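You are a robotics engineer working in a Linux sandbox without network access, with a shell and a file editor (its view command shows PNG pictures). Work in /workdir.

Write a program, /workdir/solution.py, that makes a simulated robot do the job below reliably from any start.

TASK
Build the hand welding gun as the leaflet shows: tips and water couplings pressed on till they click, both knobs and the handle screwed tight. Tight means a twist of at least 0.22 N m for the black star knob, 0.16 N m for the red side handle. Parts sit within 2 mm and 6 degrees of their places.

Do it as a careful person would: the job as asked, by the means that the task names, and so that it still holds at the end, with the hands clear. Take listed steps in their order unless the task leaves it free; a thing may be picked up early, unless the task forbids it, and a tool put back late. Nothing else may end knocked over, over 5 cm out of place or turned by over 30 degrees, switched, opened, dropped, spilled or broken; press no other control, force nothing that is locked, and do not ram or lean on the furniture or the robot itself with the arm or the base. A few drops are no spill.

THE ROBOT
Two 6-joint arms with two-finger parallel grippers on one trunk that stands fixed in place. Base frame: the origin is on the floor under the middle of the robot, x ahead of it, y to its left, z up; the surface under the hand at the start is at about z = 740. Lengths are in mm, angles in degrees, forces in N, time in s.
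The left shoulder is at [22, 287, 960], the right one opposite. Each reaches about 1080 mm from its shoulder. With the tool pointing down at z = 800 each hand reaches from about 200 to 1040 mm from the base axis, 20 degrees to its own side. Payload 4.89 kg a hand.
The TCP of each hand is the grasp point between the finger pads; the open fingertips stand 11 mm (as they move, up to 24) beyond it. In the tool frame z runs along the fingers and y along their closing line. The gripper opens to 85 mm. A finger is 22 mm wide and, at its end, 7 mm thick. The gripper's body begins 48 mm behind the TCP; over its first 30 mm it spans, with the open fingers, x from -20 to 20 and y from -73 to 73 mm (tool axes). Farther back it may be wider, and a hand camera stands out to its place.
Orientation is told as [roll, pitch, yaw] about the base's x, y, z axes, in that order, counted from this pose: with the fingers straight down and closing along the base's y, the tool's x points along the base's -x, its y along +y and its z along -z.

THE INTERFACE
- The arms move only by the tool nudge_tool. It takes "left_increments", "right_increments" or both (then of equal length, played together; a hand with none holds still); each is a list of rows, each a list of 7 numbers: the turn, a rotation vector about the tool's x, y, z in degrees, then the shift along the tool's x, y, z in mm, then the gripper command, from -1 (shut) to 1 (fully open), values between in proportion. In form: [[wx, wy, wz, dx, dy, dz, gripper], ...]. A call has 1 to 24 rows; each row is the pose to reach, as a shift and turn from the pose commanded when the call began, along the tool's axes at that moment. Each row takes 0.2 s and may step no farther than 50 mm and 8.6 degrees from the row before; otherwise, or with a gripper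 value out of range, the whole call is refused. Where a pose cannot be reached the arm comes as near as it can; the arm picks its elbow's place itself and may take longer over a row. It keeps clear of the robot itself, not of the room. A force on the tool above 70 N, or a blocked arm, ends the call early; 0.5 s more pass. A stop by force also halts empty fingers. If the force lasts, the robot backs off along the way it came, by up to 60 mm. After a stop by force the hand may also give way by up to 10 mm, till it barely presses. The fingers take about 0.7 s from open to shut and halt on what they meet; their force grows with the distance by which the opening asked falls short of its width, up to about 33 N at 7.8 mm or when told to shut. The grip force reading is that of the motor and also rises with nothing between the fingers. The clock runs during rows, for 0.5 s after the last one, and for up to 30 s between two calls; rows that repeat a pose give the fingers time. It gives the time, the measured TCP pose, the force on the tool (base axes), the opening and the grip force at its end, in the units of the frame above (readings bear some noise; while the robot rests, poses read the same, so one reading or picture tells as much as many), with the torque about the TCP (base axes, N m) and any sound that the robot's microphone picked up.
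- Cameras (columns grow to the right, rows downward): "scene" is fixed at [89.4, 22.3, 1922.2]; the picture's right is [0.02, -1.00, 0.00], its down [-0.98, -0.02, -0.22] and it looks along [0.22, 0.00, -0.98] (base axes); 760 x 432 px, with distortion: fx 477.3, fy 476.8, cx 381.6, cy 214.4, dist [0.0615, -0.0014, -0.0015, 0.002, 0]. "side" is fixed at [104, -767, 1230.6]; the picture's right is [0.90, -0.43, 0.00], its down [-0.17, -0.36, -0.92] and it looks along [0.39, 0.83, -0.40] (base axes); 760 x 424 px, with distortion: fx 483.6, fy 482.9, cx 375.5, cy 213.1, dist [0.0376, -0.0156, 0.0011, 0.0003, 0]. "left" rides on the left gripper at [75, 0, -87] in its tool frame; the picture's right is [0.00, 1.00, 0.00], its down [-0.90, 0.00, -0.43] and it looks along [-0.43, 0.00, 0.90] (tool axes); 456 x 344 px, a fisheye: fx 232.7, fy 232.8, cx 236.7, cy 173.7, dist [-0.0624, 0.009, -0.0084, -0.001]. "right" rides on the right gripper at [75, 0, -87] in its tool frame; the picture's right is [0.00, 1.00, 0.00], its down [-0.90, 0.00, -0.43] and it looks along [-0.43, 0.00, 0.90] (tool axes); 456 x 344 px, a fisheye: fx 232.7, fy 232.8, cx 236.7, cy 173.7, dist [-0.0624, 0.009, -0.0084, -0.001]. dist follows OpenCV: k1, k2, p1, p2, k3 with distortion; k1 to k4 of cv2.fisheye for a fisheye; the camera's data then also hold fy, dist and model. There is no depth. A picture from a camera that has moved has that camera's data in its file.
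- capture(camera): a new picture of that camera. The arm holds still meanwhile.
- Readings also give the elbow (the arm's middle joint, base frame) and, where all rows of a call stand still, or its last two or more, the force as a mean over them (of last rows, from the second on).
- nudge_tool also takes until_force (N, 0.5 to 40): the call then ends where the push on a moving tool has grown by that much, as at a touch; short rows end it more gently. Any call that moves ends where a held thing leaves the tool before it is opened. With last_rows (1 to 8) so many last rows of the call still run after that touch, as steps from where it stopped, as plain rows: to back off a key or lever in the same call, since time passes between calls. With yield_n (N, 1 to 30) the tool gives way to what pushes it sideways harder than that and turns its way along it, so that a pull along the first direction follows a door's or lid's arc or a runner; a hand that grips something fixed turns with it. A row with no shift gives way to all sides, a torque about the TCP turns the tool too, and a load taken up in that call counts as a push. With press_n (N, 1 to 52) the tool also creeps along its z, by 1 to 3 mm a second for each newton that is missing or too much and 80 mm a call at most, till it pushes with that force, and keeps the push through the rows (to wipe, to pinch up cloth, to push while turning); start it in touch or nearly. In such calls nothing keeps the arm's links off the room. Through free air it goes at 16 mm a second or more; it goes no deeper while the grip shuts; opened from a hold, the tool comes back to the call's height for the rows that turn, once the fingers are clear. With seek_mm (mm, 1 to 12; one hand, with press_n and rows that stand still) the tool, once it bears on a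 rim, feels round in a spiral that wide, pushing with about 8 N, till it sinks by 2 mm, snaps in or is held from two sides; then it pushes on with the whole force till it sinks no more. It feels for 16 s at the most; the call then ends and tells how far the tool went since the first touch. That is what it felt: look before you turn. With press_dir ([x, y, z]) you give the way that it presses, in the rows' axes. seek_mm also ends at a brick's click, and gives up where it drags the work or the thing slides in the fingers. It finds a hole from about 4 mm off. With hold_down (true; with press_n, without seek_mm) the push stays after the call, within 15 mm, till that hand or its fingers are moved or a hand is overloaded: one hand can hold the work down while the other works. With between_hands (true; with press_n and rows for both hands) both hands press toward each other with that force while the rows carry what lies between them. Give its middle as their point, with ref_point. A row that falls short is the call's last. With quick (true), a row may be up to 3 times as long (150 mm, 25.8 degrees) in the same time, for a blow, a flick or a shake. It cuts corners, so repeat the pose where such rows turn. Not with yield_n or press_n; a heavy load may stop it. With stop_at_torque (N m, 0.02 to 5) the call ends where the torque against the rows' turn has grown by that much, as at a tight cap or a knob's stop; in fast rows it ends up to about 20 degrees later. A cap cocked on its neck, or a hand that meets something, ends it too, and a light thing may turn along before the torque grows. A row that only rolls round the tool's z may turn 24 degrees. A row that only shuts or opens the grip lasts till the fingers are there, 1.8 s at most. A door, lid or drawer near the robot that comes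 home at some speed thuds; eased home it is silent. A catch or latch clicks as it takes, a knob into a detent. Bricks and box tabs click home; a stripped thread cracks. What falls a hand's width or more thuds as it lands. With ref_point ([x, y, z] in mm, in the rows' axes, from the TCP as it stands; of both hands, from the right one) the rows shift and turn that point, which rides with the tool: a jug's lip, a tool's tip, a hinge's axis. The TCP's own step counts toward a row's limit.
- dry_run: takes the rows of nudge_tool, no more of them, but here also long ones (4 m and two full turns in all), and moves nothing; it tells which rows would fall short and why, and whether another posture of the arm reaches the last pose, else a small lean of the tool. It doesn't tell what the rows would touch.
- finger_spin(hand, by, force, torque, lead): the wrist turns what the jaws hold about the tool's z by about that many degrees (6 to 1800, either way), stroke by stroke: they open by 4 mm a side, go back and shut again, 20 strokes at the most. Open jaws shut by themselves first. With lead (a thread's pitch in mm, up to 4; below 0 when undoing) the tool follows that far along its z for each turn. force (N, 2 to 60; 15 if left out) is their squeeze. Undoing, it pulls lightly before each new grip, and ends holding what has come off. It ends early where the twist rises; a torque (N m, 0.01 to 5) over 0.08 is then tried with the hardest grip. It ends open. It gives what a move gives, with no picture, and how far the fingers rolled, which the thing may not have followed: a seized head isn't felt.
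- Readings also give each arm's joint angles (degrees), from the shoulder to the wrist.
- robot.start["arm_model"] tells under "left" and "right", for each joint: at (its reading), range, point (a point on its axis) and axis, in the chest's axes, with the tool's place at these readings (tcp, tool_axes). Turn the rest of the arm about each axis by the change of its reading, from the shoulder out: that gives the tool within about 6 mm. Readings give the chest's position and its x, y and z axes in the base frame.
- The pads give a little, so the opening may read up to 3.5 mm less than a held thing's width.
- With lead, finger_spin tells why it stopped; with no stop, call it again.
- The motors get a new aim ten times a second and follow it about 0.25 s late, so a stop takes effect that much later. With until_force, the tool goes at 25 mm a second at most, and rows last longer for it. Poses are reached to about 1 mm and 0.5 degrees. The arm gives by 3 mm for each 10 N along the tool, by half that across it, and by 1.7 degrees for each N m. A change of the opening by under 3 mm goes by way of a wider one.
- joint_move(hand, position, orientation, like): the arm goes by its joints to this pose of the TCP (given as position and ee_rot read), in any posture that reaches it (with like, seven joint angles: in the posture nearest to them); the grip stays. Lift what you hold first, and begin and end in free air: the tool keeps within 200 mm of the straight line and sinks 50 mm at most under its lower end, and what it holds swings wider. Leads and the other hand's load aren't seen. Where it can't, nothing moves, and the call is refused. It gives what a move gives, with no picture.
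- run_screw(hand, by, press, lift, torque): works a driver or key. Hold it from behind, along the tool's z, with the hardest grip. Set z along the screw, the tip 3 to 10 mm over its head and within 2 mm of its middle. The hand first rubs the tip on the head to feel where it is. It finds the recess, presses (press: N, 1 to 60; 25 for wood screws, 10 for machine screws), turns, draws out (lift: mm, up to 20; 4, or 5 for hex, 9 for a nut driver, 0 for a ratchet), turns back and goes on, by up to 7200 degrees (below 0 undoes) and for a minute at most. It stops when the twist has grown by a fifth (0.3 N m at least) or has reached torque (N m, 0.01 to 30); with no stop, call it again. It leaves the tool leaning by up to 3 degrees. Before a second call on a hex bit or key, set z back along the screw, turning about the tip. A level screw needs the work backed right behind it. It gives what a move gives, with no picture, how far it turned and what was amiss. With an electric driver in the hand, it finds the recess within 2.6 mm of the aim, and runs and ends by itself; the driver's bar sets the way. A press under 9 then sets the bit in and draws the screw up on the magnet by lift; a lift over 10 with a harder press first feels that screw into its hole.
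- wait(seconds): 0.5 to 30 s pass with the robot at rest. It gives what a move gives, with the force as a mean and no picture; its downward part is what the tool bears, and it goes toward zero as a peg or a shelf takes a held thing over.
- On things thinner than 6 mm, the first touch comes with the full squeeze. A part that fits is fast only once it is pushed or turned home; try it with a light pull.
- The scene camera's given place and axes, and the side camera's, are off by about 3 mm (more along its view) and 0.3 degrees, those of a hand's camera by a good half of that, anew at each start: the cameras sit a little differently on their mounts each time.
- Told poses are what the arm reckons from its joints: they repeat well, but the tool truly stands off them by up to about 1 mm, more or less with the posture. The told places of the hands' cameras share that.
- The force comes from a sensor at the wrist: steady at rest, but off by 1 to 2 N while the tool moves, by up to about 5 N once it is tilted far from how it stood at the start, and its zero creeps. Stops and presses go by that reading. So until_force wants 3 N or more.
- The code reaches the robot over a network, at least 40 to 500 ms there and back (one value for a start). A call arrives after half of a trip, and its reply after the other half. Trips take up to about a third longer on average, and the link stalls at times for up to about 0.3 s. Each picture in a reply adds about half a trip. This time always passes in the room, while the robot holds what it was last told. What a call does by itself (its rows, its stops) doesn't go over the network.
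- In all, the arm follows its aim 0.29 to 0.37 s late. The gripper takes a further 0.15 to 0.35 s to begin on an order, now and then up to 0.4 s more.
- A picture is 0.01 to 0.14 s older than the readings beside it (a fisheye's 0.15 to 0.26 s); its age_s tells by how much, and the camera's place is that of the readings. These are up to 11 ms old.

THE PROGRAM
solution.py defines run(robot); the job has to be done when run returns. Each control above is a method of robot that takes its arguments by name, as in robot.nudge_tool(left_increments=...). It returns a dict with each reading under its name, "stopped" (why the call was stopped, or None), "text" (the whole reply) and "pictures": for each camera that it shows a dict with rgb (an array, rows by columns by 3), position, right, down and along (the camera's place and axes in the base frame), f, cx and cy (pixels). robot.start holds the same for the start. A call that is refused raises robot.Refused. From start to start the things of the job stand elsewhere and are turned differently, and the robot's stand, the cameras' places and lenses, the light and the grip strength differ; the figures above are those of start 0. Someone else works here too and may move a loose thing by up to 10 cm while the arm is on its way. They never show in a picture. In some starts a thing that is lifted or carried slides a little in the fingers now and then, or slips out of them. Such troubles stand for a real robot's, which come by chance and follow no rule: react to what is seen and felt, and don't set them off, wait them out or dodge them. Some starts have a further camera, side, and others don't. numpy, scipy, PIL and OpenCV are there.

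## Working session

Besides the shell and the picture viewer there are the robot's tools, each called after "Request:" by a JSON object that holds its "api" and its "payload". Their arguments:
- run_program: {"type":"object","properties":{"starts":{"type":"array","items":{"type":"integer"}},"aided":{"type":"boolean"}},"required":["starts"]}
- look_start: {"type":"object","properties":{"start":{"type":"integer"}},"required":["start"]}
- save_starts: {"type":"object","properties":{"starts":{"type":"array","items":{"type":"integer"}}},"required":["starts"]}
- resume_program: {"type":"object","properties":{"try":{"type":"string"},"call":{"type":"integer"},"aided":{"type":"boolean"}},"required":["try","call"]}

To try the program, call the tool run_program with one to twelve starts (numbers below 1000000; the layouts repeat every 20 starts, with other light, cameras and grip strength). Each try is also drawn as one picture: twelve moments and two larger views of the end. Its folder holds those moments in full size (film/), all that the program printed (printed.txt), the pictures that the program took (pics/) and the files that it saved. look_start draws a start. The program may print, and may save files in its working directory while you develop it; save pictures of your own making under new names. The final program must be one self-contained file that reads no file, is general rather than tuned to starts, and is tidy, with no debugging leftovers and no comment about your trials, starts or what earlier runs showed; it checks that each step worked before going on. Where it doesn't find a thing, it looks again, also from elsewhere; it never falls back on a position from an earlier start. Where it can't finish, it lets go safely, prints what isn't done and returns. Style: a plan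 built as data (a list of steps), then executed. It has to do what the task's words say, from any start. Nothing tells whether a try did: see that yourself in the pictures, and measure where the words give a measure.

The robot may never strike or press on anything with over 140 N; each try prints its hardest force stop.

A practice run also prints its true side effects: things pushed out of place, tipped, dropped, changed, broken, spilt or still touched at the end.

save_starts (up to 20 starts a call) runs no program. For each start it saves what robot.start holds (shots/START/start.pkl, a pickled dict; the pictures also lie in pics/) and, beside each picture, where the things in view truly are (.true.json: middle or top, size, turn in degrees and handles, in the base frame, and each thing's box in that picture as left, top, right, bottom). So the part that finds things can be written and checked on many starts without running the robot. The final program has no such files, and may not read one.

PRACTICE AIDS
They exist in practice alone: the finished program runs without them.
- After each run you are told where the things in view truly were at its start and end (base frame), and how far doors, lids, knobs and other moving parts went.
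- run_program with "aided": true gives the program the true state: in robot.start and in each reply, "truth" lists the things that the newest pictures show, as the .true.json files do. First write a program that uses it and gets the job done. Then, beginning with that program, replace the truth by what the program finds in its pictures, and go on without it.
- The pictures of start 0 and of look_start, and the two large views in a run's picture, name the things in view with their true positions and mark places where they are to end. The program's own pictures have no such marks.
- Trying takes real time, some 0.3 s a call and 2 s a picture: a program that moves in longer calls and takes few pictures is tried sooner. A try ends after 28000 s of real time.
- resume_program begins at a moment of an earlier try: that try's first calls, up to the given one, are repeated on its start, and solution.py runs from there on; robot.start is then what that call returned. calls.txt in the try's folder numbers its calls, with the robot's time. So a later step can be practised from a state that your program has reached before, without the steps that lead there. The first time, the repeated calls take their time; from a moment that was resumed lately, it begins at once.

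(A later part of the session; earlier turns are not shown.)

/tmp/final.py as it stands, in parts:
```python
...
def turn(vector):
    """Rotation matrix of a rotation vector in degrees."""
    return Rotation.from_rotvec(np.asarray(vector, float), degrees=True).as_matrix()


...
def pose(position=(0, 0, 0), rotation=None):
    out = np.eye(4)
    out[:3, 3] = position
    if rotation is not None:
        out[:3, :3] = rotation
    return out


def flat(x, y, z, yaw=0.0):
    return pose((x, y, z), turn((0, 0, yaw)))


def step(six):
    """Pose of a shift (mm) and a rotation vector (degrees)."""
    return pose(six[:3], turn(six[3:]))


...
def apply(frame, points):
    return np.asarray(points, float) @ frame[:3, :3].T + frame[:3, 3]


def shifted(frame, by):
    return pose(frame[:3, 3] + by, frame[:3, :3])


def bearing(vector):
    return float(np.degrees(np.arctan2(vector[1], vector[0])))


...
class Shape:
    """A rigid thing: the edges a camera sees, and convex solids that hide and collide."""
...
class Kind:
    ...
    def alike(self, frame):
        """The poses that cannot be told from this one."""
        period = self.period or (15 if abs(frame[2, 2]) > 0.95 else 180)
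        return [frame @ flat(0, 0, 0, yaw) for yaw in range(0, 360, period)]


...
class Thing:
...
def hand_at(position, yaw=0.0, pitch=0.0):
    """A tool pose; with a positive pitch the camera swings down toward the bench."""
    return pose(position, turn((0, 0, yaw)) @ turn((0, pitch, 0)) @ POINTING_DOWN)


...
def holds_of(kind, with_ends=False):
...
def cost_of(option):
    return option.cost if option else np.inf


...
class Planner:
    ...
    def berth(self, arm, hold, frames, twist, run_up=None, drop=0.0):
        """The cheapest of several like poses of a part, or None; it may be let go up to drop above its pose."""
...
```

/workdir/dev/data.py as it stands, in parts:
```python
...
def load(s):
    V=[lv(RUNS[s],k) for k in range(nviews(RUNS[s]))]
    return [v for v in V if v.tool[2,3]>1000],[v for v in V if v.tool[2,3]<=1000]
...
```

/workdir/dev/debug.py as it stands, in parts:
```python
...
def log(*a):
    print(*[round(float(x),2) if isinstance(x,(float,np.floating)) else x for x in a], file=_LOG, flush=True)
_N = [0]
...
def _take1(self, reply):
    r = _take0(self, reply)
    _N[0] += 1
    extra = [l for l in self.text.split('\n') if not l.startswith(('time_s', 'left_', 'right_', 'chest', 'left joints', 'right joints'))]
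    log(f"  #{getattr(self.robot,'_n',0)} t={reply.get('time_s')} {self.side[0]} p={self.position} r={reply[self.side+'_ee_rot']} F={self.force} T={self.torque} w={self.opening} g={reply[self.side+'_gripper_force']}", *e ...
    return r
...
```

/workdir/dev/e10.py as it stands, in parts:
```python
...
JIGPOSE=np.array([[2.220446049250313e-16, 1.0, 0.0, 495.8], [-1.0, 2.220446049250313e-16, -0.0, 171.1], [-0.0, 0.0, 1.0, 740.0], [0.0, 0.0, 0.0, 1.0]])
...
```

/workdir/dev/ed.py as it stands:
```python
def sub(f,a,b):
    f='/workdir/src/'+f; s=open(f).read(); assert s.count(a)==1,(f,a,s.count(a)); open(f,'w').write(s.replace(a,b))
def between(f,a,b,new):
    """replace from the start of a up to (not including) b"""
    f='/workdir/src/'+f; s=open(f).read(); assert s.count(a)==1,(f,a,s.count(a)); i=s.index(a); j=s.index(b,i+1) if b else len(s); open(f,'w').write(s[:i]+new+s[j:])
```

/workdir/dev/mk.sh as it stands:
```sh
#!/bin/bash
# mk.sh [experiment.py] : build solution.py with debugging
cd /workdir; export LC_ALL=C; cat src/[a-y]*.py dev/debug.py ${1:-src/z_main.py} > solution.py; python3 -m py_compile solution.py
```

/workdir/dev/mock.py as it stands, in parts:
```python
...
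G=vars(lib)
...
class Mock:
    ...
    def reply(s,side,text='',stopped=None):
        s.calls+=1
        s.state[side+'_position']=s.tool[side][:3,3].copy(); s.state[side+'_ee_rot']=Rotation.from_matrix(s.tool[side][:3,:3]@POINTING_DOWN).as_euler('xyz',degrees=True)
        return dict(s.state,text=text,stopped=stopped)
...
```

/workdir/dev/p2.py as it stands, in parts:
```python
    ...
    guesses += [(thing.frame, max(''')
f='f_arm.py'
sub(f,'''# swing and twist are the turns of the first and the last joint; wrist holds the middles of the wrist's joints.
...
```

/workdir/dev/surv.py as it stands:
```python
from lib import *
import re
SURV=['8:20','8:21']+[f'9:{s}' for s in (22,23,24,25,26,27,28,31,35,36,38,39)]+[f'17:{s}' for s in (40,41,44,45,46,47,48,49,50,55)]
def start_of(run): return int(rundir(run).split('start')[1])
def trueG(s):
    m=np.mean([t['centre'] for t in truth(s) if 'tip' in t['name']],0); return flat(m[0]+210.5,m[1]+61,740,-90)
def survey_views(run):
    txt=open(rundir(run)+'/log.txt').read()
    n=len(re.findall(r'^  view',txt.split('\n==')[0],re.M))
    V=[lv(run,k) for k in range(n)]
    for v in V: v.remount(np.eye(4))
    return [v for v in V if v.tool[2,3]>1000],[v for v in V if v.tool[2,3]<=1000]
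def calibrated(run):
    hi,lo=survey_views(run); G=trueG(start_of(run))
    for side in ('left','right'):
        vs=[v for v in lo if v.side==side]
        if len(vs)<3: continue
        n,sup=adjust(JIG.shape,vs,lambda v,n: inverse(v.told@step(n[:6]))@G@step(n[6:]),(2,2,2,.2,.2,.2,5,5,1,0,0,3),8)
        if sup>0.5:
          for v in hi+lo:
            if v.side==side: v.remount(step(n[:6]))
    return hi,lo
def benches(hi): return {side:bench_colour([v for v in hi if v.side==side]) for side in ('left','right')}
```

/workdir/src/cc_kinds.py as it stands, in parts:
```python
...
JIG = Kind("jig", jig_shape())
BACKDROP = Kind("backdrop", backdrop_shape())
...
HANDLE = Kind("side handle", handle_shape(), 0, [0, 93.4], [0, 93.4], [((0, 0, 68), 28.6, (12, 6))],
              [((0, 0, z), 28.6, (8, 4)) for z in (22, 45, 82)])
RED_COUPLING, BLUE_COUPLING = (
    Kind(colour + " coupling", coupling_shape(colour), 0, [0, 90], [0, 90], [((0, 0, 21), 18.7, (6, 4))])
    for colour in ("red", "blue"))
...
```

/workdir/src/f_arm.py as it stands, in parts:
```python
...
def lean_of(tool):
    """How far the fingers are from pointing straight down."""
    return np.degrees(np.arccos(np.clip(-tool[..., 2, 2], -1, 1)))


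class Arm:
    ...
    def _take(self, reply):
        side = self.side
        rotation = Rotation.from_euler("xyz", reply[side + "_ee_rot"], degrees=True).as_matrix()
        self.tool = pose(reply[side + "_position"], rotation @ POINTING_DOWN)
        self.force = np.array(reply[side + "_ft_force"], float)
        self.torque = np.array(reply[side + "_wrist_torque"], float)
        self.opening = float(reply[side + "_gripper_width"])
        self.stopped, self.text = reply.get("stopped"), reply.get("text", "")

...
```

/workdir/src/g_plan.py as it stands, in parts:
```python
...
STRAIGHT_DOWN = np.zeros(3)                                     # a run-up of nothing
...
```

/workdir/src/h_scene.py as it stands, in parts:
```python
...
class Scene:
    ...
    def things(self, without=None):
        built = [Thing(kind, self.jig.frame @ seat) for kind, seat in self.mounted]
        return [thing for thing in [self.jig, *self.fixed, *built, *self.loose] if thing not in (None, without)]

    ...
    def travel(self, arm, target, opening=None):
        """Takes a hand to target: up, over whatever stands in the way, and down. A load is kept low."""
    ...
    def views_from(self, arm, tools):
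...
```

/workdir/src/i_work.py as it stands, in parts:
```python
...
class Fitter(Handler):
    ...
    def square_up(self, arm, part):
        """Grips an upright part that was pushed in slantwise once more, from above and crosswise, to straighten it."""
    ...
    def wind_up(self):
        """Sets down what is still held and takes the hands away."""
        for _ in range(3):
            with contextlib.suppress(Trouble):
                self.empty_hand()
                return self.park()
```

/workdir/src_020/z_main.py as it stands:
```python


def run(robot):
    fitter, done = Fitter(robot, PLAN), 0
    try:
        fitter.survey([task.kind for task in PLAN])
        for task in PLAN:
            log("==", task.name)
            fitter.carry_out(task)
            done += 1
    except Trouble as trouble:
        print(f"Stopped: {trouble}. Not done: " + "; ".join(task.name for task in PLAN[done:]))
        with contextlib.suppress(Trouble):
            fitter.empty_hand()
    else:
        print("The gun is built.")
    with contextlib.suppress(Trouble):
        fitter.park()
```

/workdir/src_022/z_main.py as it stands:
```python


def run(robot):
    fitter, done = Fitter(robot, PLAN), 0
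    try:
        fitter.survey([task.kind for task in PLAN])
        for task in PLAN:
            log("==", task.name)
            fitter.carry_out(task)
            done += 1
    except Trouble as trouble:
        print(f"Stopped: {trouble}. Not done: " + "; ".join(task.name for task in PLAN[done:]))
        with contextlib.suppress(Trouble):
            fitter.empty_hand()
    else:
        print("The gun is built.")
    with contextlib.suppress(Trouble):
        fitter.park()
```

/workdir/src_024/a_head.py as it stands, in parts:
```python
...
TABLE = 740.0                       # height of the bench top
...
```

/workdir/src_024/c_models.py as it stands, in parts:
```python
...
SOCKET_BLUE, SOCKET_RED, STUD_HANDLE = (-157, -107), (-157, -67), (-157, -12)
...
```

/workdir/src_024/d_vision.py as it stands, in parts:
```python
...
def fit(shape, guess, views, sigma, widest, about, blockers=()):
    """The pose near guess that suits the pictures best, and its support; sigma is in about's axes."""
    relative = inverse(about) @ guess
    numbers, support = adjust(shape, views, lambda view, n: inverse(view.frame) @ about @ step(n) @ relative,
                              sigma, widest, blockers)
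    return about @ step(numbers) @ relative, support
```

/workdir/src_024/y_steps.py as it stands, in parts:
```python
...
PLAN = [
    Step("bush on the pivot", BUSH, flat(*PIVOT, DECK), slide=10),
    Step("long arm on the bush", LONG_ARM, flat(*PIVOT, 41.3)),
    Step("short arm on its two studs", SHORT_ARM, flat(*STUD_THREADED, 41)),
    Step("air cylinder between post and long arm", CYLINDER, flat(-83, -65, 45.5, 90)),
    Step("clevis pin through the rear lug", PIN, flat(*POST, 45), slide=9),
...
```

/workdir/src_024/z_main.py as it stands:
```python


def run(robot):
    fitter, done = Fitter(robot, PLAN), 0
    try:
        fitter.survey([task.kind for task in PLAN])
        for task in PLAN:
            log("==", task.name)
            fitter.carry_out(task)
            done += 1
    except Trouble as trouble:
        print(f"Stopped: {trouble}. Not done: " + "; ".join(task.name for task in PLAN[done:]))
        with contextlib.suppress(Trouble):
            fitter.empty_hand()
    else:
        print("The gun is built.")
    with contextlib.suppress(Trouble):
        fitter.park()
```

```bash
cd /workdir/dev; python3 - <<'EOF'
from ed import *
sub('f_arm.py','''        self.force = np.array(reply[side + "_ft_force"], float)
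        self.torque = np.array(reply[side + "_wrist_torque"], float)
''','')
s=open('debug.py').read()
s=s.replace("    _N[0] += 1\n","    _N[0] += 1\n    self.force, self.torque = np.array(reply[self.side+'_ft_force'],float), np.array(reply[self.side+'_wrist_torque'],float)\n")
open('debug.py','w').write(s)
EOF
grep -n "\.force\b\|\.torque\b" mock.py stress.py fake.py | head; grep -n "calibrated" ../runs/025_start115/log.txt;  awk '/== blue coupling/,0' ../runs/025_start115/log.txt | cut -c1-200 | sed -n 1,60p | grep -v "^  view"; cat > t66.py <<'EOF'
from t38 import *
class R:
    Refused=Exception
for s in (0,7,15,3):
    R.start=pickle.load(open(f'/workdir/shots/{s}/start.pkl','rb'))
    sc=Fitter(R,PLAN); G=trueG(s); sc.jig=Thing(JIG,G); sc.fixed=[Thing(BACKDROP,G)]
    for n,kind in ((19,RED_COUPLING),(20,BLUE_COUPLING)):
        sc.mounted=[(t.kind,t.seat) for t in PLAN[:n]]
        part=Thing(kind,G@PLAN[n-1].seat)
        hold = min(holds_of(part.kind), key=lambda hold: hold.cost + lean_of(hold.frame))
        planner = sc.planner([thing for thing in sc.things() if thing.kind is not part.kind])
        for arm in sc.arms:
            print(s,kind.name,arm.side,' '.join(f'{round(bearing((f@hold.frame)[:3,1]))}:{cost_of(planner.berth(arm,hold,[f],0,STRAIGHT_DOWN)):.1f}' for f in kind.alike(part.frame)[:12]))
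EOF
python3 t66.py
```

```text
74:calibrated right rack [-1.12 -1.65 -0.31 -0.05  0.08  0.07 -1.3  -0.43 -0.08  0.    0.   -0.01] 0.84
91:calibrated left jig [ 1.49  0.28  0.56 -0.16 -0.06  0.06 -1.43  1.48  0.96  0.    0.   -0.05] 0.8
== blue coupling
way blue coupling left 0.25 0.0 0.14 0.11 0.0 34.7
  #724 t=1857.0 l p=[719.8  54.6 830.3] r=[0.0, 0.3, 59.7] F=[0.5 1.  0.3] T=[-0.11  0.11  0.02] w=85.1 g=0.1
close look blue coupling (array([0.29, 1.47, 0.  ]), array([0., 0., 1.]), 0.0, np.float32(0.2649776))
  #728 t=1862.1 l p=[721.7  56.  788. ] r=[-0.1, -0.2, 60.2] F=[-0.1  0.6  0.7] T=[-0.05  0.04  0.02] w=35.2 g=0.1
  #729 t=1863.6 l p=[721.7  56.  779.3] r=[-0.1, -0.2, 60.2] F=[0.4 0.9 0.4] T=[-0.07  0.1   0.03] w=35.2 g=0.1
between [-0.02  0.2   0.  ] 0.6
  #731 t=1865.7 l p=[721.7  56.  779.5] r=[-0.1, -0.2, 60.2] F=[-0.2  1.3  1. ] T=[-0.11  0.04  0.01] w=18.7 g=28.2
held blue coupling [-1.0, 0.0, 0.0, 0.3251, 0.0, 1.0, 0.0, 0.0, 0.0, 0.0, -1.0, 39.4983]
  #732 t=1867.7 l p=[721.5  56.  804.2] r=[-0.1, -0.2, 60.2] F=[0.4 1.  0. ] T=[-0.11  0.1  -0.03] w=18.7 g=29.3
gauge [ 0.42  0.2   0.   -0.    0.   -0.  ] 0.56 [-0.46  0.29  1.39 -0.   -0.   -0.  ] 0.65
DROPPING blue coupling 34.36 121.61
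  #735 t=1871.4 l p=[721.   56.2 862.1] r=[-32.2, 12.7, 56.6] F=[0.7 0.6 0.2] T=[-0.02  0.22 -0.1 ] w=18.7 g=29.2
  #736 t=1872.9 l p=[721.   56.1 862.2] r=[-32.2, 12.7, 56.6] F=[0.8 0.1 0.6] T=[ 0.05  0.21 -0.08] w=30.4 g=0.2
TROUBLE dropped on purpose
  #737 t=1874.2 l p=[721.   56.1 862.2] r=[-32.2, 12.7, 56.6] F=[0.6 0.6 0.5] T=[-0.03  0.2  -0.1 ] w=24.4 g=0.0
  #738 t=1875.6 l p=[721.   56.1 862.2] r=[-32.2, 12.7, 56.6] F=[0.8 0.3 0.8] T=[ 0.03  0.24 -0.1 ] w=24.4 g=0.0
  #739 t=1882.9 l p=[721.1  56.  909.9] r=[-0.2, -0.2, -74.9] F=[ 0.6  0.3 -0.1] T=[-0.02  0.14 -0.01] w=85.1 g=0.1
  #740 t=1884.0 l p=[721.1  56.  910. ] r=[-0.2, -0.2, -74.9] F=[0.3 0.4 0.4] T=[-0.02  0.09 -0.02] w=85.1 g=0.0
  #742 t=1889.2 l p=[721.3  56.  909.9] r=[0.0, 0.1, 34.8] F=[0.1 0.8 0.7] T=[-0.08  0.06  0.  ] w=85.1 g=0.1
  #744 t=1894.3 l p=[721.1  55.9 909.6] r=[0.1, 0.1, 144.8] F=[0.5 0.3 0.1] T=[0.01 0.13 0.  ] w=85.1 g=0.0
refound blue coupling [758.01  58.01 749.35] [0.74 0.67 0.  ] 0.2
detour inf True
way blue coupling left 5.07 3.88 1.19 0.01 0.0 53.0
  #748 t=1909.9 l p=[752.3  59.9 850.8] r=[0.0, 0.0, -25.5] F=[-0.6  0.8  0.1] T=[-0.1  -0.04  0.  ] w=85.1 g=0.1
  #749 t=1912.1 l p=[756.4  60.5 820. ] r=[0.0, 0.0, -47.6] F=[0.  0.9 0.4] T=[-0.08  0.05  0.01] w=85.1 g=0.1
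close look blue coupling (array([0.4 , 0.49, 0.  ]), array([0.71, 0.7 , 0.  ]), 44.76919593661989, np.float32(0.2253874))
  #753 t=1916.6 l p=[756.   60.7 797.1] r=[0.0, 0.0, -45.5] F=[0.1 0.6 0.4] T=[-0.06  0.07  0.03] w=53.2 g=0.0
  #754 t=1919.1 l p=[756.6  60.3 769.9] r=[0.0, 0.0, -45.5] F=[0.  1.  1.1] T=[-0.1   0.05  0.02] w=53.2 g=0.1
between [-0.3  -0.84  0.  ] 0.5
  #756 t=1921.7 l p=[756.6  60.3 769.9] r=[0.0, 0.0, -45.5] F=[0.1 0.8 0.7] T=[-0.07  0.06  0.01] w=40.7 g=28.7
held blue coupling [-0.0, 1.0, -0.0, -2.6493, 0.0, 0.0, 1.0, -20.5, 1.0, 0.0, -0.0, 20.55]
  #757 t=1923.7 l p=[756.5  60.4 795.1] r=[0.0, 0.0, -45.5] F=[-0.2  0.5  0.3] T=[-0.06  0.03 -0.01] w=40.7 g=28.5
gauge [ 0.22  0.44  0.   -0.    0.   -0.05] 0.52 [-0.03  0.44  0.38 -0.   -0.   -0.03] 0.53
  #759 t=1927.2 l p=[590.9  23.  795. ] r=[0.1, 0.1, -59.7] F=[0.4 0.8 0.7] T=[-0.1   0.11  0.02] w=40.7 g=28.5
gauge [-0.53  0.12 -0.   -0.    0.    0.07] 0.56 [-0.51  0.13  0.04  0.    0.    0.07] 0.56
  #761 t=1928.9 l p=[590.9  23.  795. ] r=[0.2, 0.1, -60.1] F=[-0.1  1.1  0.4] T=[-0.15  0.03  0.03] w=40.7 g=28.4
  #762 t=1931.3 l p=[591.   22.2 769.9] r=[0.2, 0.1, -60.1] F=[0.7 0.9 2.2] T=[-0.11  0.12  0.01] w=40.7 g=28.7 stopped in row 8 (left hand): the force on the tool changed by as much as was asked; the
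  #763 t=1932.8 l p=[590.9  22.2 769.9] r=[0.2, 0.1, -60.2] F=[0.3 0.7 1. ] T=[-0.06  0.09  0.02] w=56.8 g=0.0
  #764 t=1934.7 l p=[590.8  22.3 824.4] r=[0.2, 0.1, -60.1] F=[0.1 0.6 0.1] T=[-0.05  0.04  0.01] w=56.8 g=0.0
close look blue coupling (array([ 4.98, -9.01,  0.  ]), array([0.86, 0.51, 0.  ]), 30.586258546294513, np.float32(0.17822312))
  #766 t=1941.3 l p=[592.9  21.3 910.1] r=[0.1, 0.1, -145.2] F=[0.2 0.1 0.4] T=[0.01 0.09 0.02] w=84.7 g=0.1
  #768 t=1946.4 l p=[593.3  20.5 909.9] r=[-0.1, -0.1, -35.0] F=[0.  0.1 0.4] T=[0.02 0.05 0.  ] w=84.7 g=0.1
  #770 t=1951.5 l p=[593.2  20.5 910. ] r=[0.1, 0.2, 75.0] F=[0.4 1.3 0.7] T=[-0.16  0.11 -0.01] w=84.7 g=0.0
second look blue coupling (array([ 4.55, -8.83,  0.  ]), array([0.88, 0.47, 0.  ]), 28.33841188814959, np.float32(0.18185608))
detour 19.44 False
0 red coupling left 0:inf 15:inf 30:inf 45:0.8 60:0.1 75:0.1 90:0.0 105:0.0 120:0.1 135:0.8 150:inf 165:inf
0 red coupling right 0:inf 15:inf 30:inf 45:1.1 60:0.3 75:0.2 90:0.1 105:0.1 120:0.1 135:0.7 150:inf 165:inf
0 blue coupling left 0:1.1 15:1.0 30:0.9 45:0.1 60:0.1 75:0.1 90:0.0 105:0.0 120:0.1 135:0.1 150:0.8 165:0.9
0 blue coupling right 0:1.6 15:1.4 30:1.2 45:0.4 60:0.3 75:0.2 90:0.2 105:0.1 120:0.1 135:0.0 150:0.7 165:0.7
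7 red coupling left 0:inf 15:inf 30:inf 45:0.9 60:0.1 75:0.1 90:0.0 105:0.0 120:0.0 135:0.8 150:inf 165:inf
7 red coupling right 0:inf 15:inf 30:inf 45:4.5 60:3.7 75:3.6 90:3.6 105:3.5 120:3.5 135:4.1 150:inf 165:inf
7 blue coupling left 0:1.1 15:1.0 30:0.9 45:0.2 60:0.1 75:0.1 90:0.0 105:0.0 120:0.0 135:0.1 150:0.8 165:0.9
7 blue coupling right 0:3.3 15:3.1 30:2.9 45:2.1 60:2.0 75:1.9 90:1.8 105:1.8 120:1.7 135:1.7 150:2.4 165:2.4
15 red coupling left 0:inf 15:inf 30:inf 45:0.8 60:0.1 75:0.1 90:0.0 105:0.0 120:0.1 135:0.8 150:inf 165:inf
15 red coupling right 0:inf 15:inf 30:inf 45:inf 60:inf 75:inf 90:inf 105:inf 120:inf 135:inf 150:inf 165:inf
15 blue coupling left 0:1.1 15:1.0 30:0.9 45:0.1 60:0.1 75:0.1 90:0.0 105:0.0 120:0.1 135:0.1 150:0.8 165:0.9
15 blue coupling right 0:inf 15:inf 30:inf 45:inf 60:inf 75:inf 90:inf 105:inf 120:inf 135:inf 150:inf 165:inf
3 red coupling left 0:inf 15:inf 30:inf 45:0.9 60:0.1 75:0.1 90:0.0 105:0.0 120:0.0 135:0.8 150:inf 165:inf
3 red coupling right 0:inf 15:inf 30:inf 45:4.5 60:3.7 75:3.6 90:3.6 105:3.5 120:3.5 135:4.1 150:inf 165:inf
3 blue coupling left 0:1.1 15:1.0 30:0.9 45:0.2 60:0.1 75:0.1 90:0.0 105:0.0 120:0.0 135:0.1 150:0.8 165:0.9
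3 blue coupling right 0:3.3 15:3.1 30:2.9 45:2.1 60:2.0 75:1.9 90:1.8 105:1.8 120:1.7 135:1.7 150:2.4 165:2.4
```

```bash
cd /workdir/dev; python3 - <<'EOF'
from ed import *
between('i_work.py','''        crosswise = [like for like''','''        log("squaring"''','''        planner = self.planner([thing for thing in self.things() if thing.kind is not part.kind])
        berths = [planner.berth(arm, hold, [like], 0, STRAIGHT_DOWN) for like in part.kind.alike(part.frame)]
        berth = min(filter(None, berths), default=None,
                    key=lambda berth: berth.cost + 4 * abs(berth.tool[:3, 1] @ arm.tool[:3, 1]))
''')
EOF
grep -n "def square_up" -A18 ../src/i_work.py
cat > e11.py <<'EOF'
def run(robot):
    sc=Fitter(robot,PLAN); L,R=sc.arms
    sc.active=L
    L.mount=step([1.49,0.28,0.56,-0.16,-0.06,0.06])
    G=JIGPOSE
    sc.jig=Thing(JIG,G); L.jig=G
    sc.mounted=[(t.kind,t.seat) for t in PLAN[:-1]]
    seat=G@flat(*SOCKET_RED,81.5)
    first=L.tool
    ring=Shape('any')
    for s in (SOCKET_RED,SOCKET_BLUE): ring.ring((*s,82.7),13.85,count=40)
    def views(tag):
        p=apply(seat,(0,0,25)); V=[]
        for yaw in (-100,-30,40,110):
            t=hand_at((*p[:2],p[2]+62),yaw,10)
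            t=shifted(t,turn((0,0,yaw))@(25,0,0))
            V+=sc.views_from(L,[t])
        blockers=[(RED_COUPLING.shape,seat),(HANDLE.shape,G@flat(*STUD_HANDLE,82))]
        J,s=fit(ring,G,V,(2,2,2,0,0,0),6,pose(p),blockers)
        here=J@flat(*SOCKET_RED,81.5)
        F,s2=fit(RED_COUPLING.shape,here,V,(1,1,2,4,4,0),6,pose(here[:3,3]+(0,0,11)))
        print(tag,len(V),'jig',J[:3,3]-G[:3,3],round(s,2),'socket',apply(F,(0,0,11))-apply(here,(0,0,11)),'tilt',round(np.degrees(np.arccos(F[2,2])),1),round(bearing(F[:3,2])),round(s2,2))
        return pose((*J[:2,3],TABLE),J[:3,:3])
    L.jig=sc.jig.frame=views('before')
    sc.travel(L,first,30)
    sc.square_up(L,Thing(RED_COUPLING,L.jig@flat(*SOCKET_RED,81.5)))
    views('after')
    sc.wind_up()
EOF
python3 - <<'EOF'
from t38 import *
G=trueG(15); open('e11.py','a').write(f"JIGPOSE=np.array({G.tolist()})\n")
EOF
./mk.sh dev/e11.py
```

```text
407:    def square_up(self, arm, part):
408-        """Grips an upright part that was pushed in slantwise once more, from above and crosswise, to straighten it."""
409-        hold = min(holds_of(part.kind), key=lambda hold: hold.cost + lean_of(hold.frame))
410-        planner = self.planner([thing for thing in self.things() if thing.kind is not part.kind])
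411-        berths = [planner.berth(arm, hold, [like], 0, STRAIGHT_DOWN) for like in part.kind.alike(part.frame)]
412-        berth = min(filter(None, berths), default=None,
413-                    key=lambda berth: berth.cost + 4 * abs(berth.tool[:3, 1] @ arm.tool[:3, 1]))
414-        log("squaring", berth and (berth.cost, berth.opening, yaw_of(berth.tool)))
415-        if berth and arm.would_reach([shifted(berth.tool, 55 * UP), berth.tool]):
416-            self.travel(arm, shifted(berth.tool, 30 * UP), berth.opening)
417-            if not arm.feel(berth.tool, early=3):
418-                arm.grip(0)
419-                arm.press(-UP, 14, rows=2)
420-            self.let_go(arm, berth.opening)
421-
422-    def is_seated(self, part, views):
423-        turns = range(0, part.kind.period, 20) if part.kind is KNOB else (0,)
424-        fits = [refit(Thing(part.kind, part.frame @ flat(0, 0, 0, yaw)), views, self.things(), 2) for yaw in turns]
425-        frame, support = max(fits, key=lambda result: result[1])
```

Request:
{"api": "resume_program", "payload": {"try": "025_start115", "call": 720}}

```text
start 115: the program ran to its end; ended at 1539 s after 35 calls; force stops 1, the hardest at 73 N; side effects: none; picture: runs/028_start115/film.png
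truly, at the start (base frame, mm): flanged bush middle [655.0, -263.0, 750.0], turned -16.0 degrees; short copper arm middle [667.0, 617.0, 748.0], turned -114.0 degrees; long copper arm middle [567.0, 595.0, 760.0], turned -93.0 degrees; air cylinder middle [785.0, 661.0, 759.0], turned 153.0 degrees; clevis pin middle [605.0, -292.0, 758.0], turned -26.0 degrees; clevis pin middle [589.0, 204.0, 758.0], turned 77.0 degrees; copper shunt middle [918.0, 516.0, 747.0], turned 119.0 degrees; steel collar middle [609.0, -6.0, 746.0], turned -31.0 degrees; steel collar middle [546.0, 280.0, 746.0], turned 125.0 degrees; nylon spacer middle [810.0, 82.0, 753.0], turned -107.0 degrees; nylon spacer middle [857.0, -87.0, 753.0], turned 16.0 degrees; nylon spacer middle [628.0, -214.0, 753.0], turned -18.0 degrees; yellow side plate middle [754.0, -207.0, 758.0], turned -9.0 degrees; copper gun tip middle [535.0, 181.0, 756.0], turned -90.0 degrees; copper gun tip middle [535.0, 137.0, 756.0], turned -90.0 degrees; black star knob middle [783.0, -60.0, 751.0], turned -178.0 degrees
truly, at the end (base frame, mm): flanged bush middle [745.0, 220.0, 786.0], turned 28.0 degrees; short copper arm middle [643.0, 180.0, 790.0], turned -90.0 degrees; long copper arm middle [740.0, 202.0, 802.0], turned -90.0 degrees; air cylinder middle [680.0, 303.0, 805.0], turned -90.0 degrees; clevis pin middle [745.0, 303.0, 804.0], turned 25.0 degrees; clevis pin middle [615.0, 303.0, 804.0], turned 92.0 degrees; copper shunt middle [717.0, 161.0, 805.0], turned -90.0 degrees; steel collar middle [745.0, 179.0, 818.0], turned -30.0 degrees; steel collar middle [688.0, 179.0, 818.0], turned 109.0 degrees; nylon spacer middle [635.0, 255.0, 811.0], turned 11.0 degrees; nylon spacer middle [857.0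, -87.0, 753.0], turned 16.0 degrees; nylon spacer middle [745.0, 220.0, 811.0], turned 12.0 degrees; yellow side plate middle [754.0, -207.0, 758.0], turned -9.0 degrees; copper gun tip middle [535.0, 181.0, 756.0], turned -90.0 degrees; copper gun tip middle [535.0, 137.0, 756.0], turned -90.0 degrees; black star knob middle [783.0, -60.0, 751.0], turned -178.0 degrees
before 4 jig [-0.19 -0.22  1.26] 0.64 socket [ 0.57  0.49 -0.22] tilt 5.4 -170 0.41
after 4 jig [ 0.09 -0.28  2.27] 0.65 socket [ 0.46  1.01 -4.96] tilt 4.2 -114 0.39
```

```bash
cd /workdir; cut -c1-220 runs/028_start115/log.txt | tail -25; grep -n -i "force\|stop" runs/028_start115/calls.txt | head
```

```text
  view 3
  #12 t=1488.2 l p=[ 764.8  381.2 1119.5] r=[10.0, -43.7, 85.0] F=[ 0.   0.  -0.7] T=[ 0.07 -0.02  0.05] w=29.7 g=0.1 stops so far: 1, the hardest at 73 N
squaring (np.float64(0.22393831984179638), 34.7, 0.0)
  #14 t=1495.3 l p=[677.7 378.  890.8] r=[0.0, -0.2, -179.9] F=[0.2 0.9 0.4] T=[-0.11  0.07  0.02] w=34.8 g=0.0 stops so far: 1, the hardest at 73 N
  #15 t=1497.9 l p=[678.  377.6 860.7] r=[0.0, -0.2, -179.9] F=[0.2 0.1 0.1] T=[-0.02  0.02  0.02] w=34.8 g=0.0 stops so far: 1, the hardest at 73 N
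  #16 t=1499.6 l p=[678.  377.6 860.8] r=[0.0, -0.2, -179.9] F=[-0.2  0.5  0. ] T=[-0.07  0.    0.03] w=0.0 g=23.6 stops so far: 1, the hardest at 73 N
  #17 t=1501.0 l p=[677.9 377.8 857. ] r=[-0.1, 0.1, -179.9] F=[-3.5  0.9 16. ] T=[-0.1   0.15  0.01] w=0.0 g=23.3 stops so far: 1, the hardest at 73 N
  #18 t=1503.1 l p=[677.9 377.8 857. ] r=[0.0, -0.1, -179.9] F=[ 0.1  0.6 -0.2] T=[-0.07  0.05  0.03] w=34.8 g=0.1 stops so far: 1, the hardest at 73 N
  #19 t=1505.0 l p=[677.8 377.7 904.6] r=[0.0, -0.1, -179.9] F=[0.  1.  0.1] T=[-0.13  0.06 -0.02] w=34.8 g=0.1 stops so far: 1, the hardest at 73 N
  view 4
  #21 t=1508.2 l p=[676.9 377.5 929.6] r=[0.1, 0.6, -176.0] F=[0.  0.4 0.3] T=[-0.03  0.03  0.01] w=84.7 g=0.1 left hand out of reach, approached as far as the arm can: row 3 (row 3: joint 6 at its end (1 is at the shoul
  view 5
  #23 t=1514.6 l p=[694.  368.7 932.7] r=[-0.1, 7.7, 19.8] F=[0.3 1.2 0.1] T=[-0.15  0.08  0.03] w=84.7 g=0.0 stops so far: 1, the hardest at 73 N
  #24 t=1517.3 l p=[700.4 365.5 935.6] r=[0.1, 10.1, -29.7] F=[0. 1. 0.] T=[-0.12  0.03  0.07] w=84.7 g=0.0 stops so far: 1, the hardest at 73 N
  view 6
  #26 t=1521.6 l p=[697.5 394.1 935.6] r=[0.1, 10.1, 40.1] F=[0.6 0.2 0.3] T=[0.01 0.12 0.02] w=84.7 g=0.1 stops so far: 1, the hardest at 73 N
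  view 7
  #28 t=1525.9 l p=[669.3 401.4 908.4] r=[0.2, 10.0, 110.0] F=[-0.5  0.8  0.2] T=[-0.09  0.    0.02] w=84.7 g=0.0 stops so far: 1, the hardest at 73 N
  view 8
  #30 t=1527.7 l p=[669.3 401.4 908.4] r=[0.2, 10.0, 110.0] F=[-0.1  0.4  0.3] T=[-0.03  0.05  0.01] w=84.7 g=0.1 stops so far: 1, the hardest at 73 N
  #31 t=1532.3 l p=[402.9 568.6 967.6] r=[0.6, 5.8, -139.6] F=[ 0.4  0.6 -0.2] T=[-0.06  0.09  0.01] w=84.7 g=0.1 left hand out of reach, approached as far as the arm can: row 17 (row 17: joint 6 at its end (1 is at the 
  #33 t=1534.0 l p=[403.1 568.4 967.7] r=[0.5, 5.7, -139.7] F=[0.3 0.6 0. ] T=[-0.05  0.06  0.02] w=84.7 g=0.0 stops so far: 1, the hardest at 73 N
  #34 t=1535.5 l p=[400.9 570.4 967.8] r=[0.6, 5.7, -139.2] F=[0.  0.4 0.1] T=[-0.06  0.02  0.  ] w=84.7 g=0.1 left hand out of reach, approached as far as the arm can: row 2 (row 2: joint 6 at its end (1 is at the shoul
  #35 t=1536.9 l p=[400.8 570.4 967.7] r=[0.5, 5.7, -139.2] F=[ 0.4  0.6 -0.1] T=[-0.08  0.08  0.  ] w=84.7 g=0.1 stops so far: 1, the hardest at 73 N
  #36 t=1538.5 l p=[398.  572.7 967.9] r=[0.6, 5.7, -138.7] F=[-0.1  0.2 -0.1] T=[-0.01  0.02  0.  ] w=84.7 g=0.1 left hand out of reach, approached as far as the arm can: row 2 (row 2: joint 6 at its end (1 is at the sh
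```

```bash
cd /workdir/dev; cp t25.out t25.old; (time timeout 570 python3 t25.py > t25.out 2>&1) 2>&1 | grep real; tail -25 t25.out | cut -c1-200; echo; tail -8 t25.old | cut -c1-200
```

```text
real	5m39.432s
8:20 31s 23 leaf [ 29. 180.] -0 0.24 [] ['blue co 0.17', 'red cou 0.19', 'clevis  0.21'] []
8:21 35s 23 leaf [-135.  177.] 5 0.29 [] ['blue co 0.14', 'clevis  0.18', 'star kn 0.19'] []
9:22 28s 23 leaf [-114.  125.] 4 0.30 [] ['blue co 0.17', 'flanged 0.22', 'air cyl 0.25'] []
9:23 28s 23 leaf [ 13. 149.] 2 0.30 [] ['blue co 0.14', 'flanged 0.17', 'star kn 0.20'] []
9:24 30s 23 leaf [-93. 162.] -2 0.30 [] ['blue co 0.16', 'flanged 0.17', 'star kn 0.18'] []
9:25 27s 23 leaf [ 41. 158.] 6 0.29 [] ['blue co 0.12', 'flanged 0.16', 'steel c 0.16'] []
9:26 28s 23 leaf [-40. 173.] 4 0.31 [] ['blue co 0.22', 'air cyl 0.24', 'star kn 0.24'] []
9:27 36s 23 leaf [-18. 177.] -0 0.27 [] ['blue co 0.15', 'star kn 0.18', 'red cou 0.19'] [('blue coupling', np.float64(0.0))]
9:28 30s 23 leaf [ 67. 135.] -13 0.27 [] ['blue co 0.11', 'star kn 0.15', 'flanged 0.16'] []
9:31 30s 23 leaf [ -9. 121.] -1 0.29 [] ['blue co 0.16', 'red cou 0.22', 'flanged 0.23'] []
9:35 30s 23 leaf [ 14. 182.] -12 0.30 ['MISS air cylinder 4', 'MISS clevis pin 4', 'MISS copper gun tip 4', 'MISS copper shunt 5', 'MISS nylon spacer 4', 'MISS short copper arm 5', 'MISS steel collar 
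9:36 33s 23 leaf [ 10. 147.] 0 0.23 [] ['steel c 0.11', 'blue co 0.13', 'air cyl 0.13'] []
9:38 35s 23 leaf [-139.  184.] 10 0.24 [] ['clevis  0.19', 'clevis  0.21', 'air cyl 0.21'] []
9:39 29s 23 leaf [-132.  142.] -1 0.28 [] ['blue co 0.16', 'flanged 0.20', 'nylon s 0.20'] []
17:40 28s 23 leaf [ 24. 183.] -1 0.28 [] ['tip 0.16', 'blue co 0.19', 'red cou 0.20'] []
17:41 23s 23 leaf [-136.  176.] 5 0.32 [] ['blue co 0.17', 'star kn 0.22', 'clevis  0.23'] []
17:44 27s 23 leaf [-95. 162.] -2 0.28 [] ['blue co 0.16', 'flanged 0.17', 'star kn 0.19'] []
17:45 24s 23 leaf [ 41. 158.] 6 0.28 [] ['blue co 0.14', 'flanged 0.16', 'side ha 0.20'] []
17:47 21s 23 leaf [-15. 179.] -0 0.32 [] ['blue co 0.17', 'red cou 0.22', 'side ha 0.23'] [('blue coupling', np.float64(0.0))]
17:46 36s 23 leaf [-38. 174.] 4 0.23 [] ['blue co 0.15', 'star kn 0.16', 'clevis  0.16'] []
17:48 23s 23 leaf [ 64. 135.] -13 0.21 [] ['blue co 0.15', 'star kn 0.18', 'red cou 0.19'] []
17:49 21s 23 leaf [-91. 193.] 6 0.32 [] ['blue co 0.17', 'side ha 0.23', 'flanged 0.23'] []
17:50 17s 23 leaf [ 34. 159.] 4 0.25 [] ['blue co 0.11', 'red cou 0.17', 'steel c 0.19'] []
17:55 15s 23 leaf [  8. 180.] -12 0.30 [] ['blue co 0.15', 'side ha 0.19', 'clevis  0.19'] [('red coupling', np.float64(0.0))]

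17:48 29s 23 leaf [ 64. 135.] -13 0.21 [] ['blue co 0.15', 'star kn 0.18', 'red cou 0.19'] []
17:49 33s 23 leaf [-91. 193.] 6 0.32 [] ['blue co 0.17', 'side ha 0.23', 'flanged 0.23'] []
17:50 29s 23 leaf [ 34. 159.] 4 0.25 [] ['blue co 0.11', 'red cou 0.17', 'steel c 0.19'] []
17:55 29s 23 leaf [  8. 180.] -12 0.30 [] ['blue co 0.15', 'side ha 0.19', 'clevis  0.19'] [('red coupling', np.float64(0.0))]

real	6m11.432s
user	11m50.052s
sys	0m5.135s
```

```bash
cd /workdir/dev; diff <(sed 's/ [0-9]*s / /' t25.out) <(sed 's/ [0-9]*s / /' t25.old) | cut -c1-200 | head; ./mk.sh; tail -22 ../solution.py
```

```text
24a25,28
> 
> real	6m11.432s
> user	11m50.052s
> sys	0m5.135s
    log(f'  view {_V[0]}'); v.number = _V[0]
    _V[0] += 1
    return v
Arm.look = _look1
def six(about, guess, frame):
    change = inverse(about) @ frame @ inverse(guess) @ about
    return np.r_[change[:3, 3], turn_of(change)]


def run(robot):
    fitter, undone = Fitter(robot, PLAN), list(PLAN)
    try:
        fitter.survey([task.kind for task in PLAN])
        while undone:
            log("==", undone[0].name)
            fitter.carry_out(undone[0])
            undone.pop(0)
        print("The gun is built.")
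    except Trouble as trouble:
        print(f"Stopped: {trouble}. Not done: " + "; ".join(task.name for task in undone))
    finally:
        fitter.wind_up()
```

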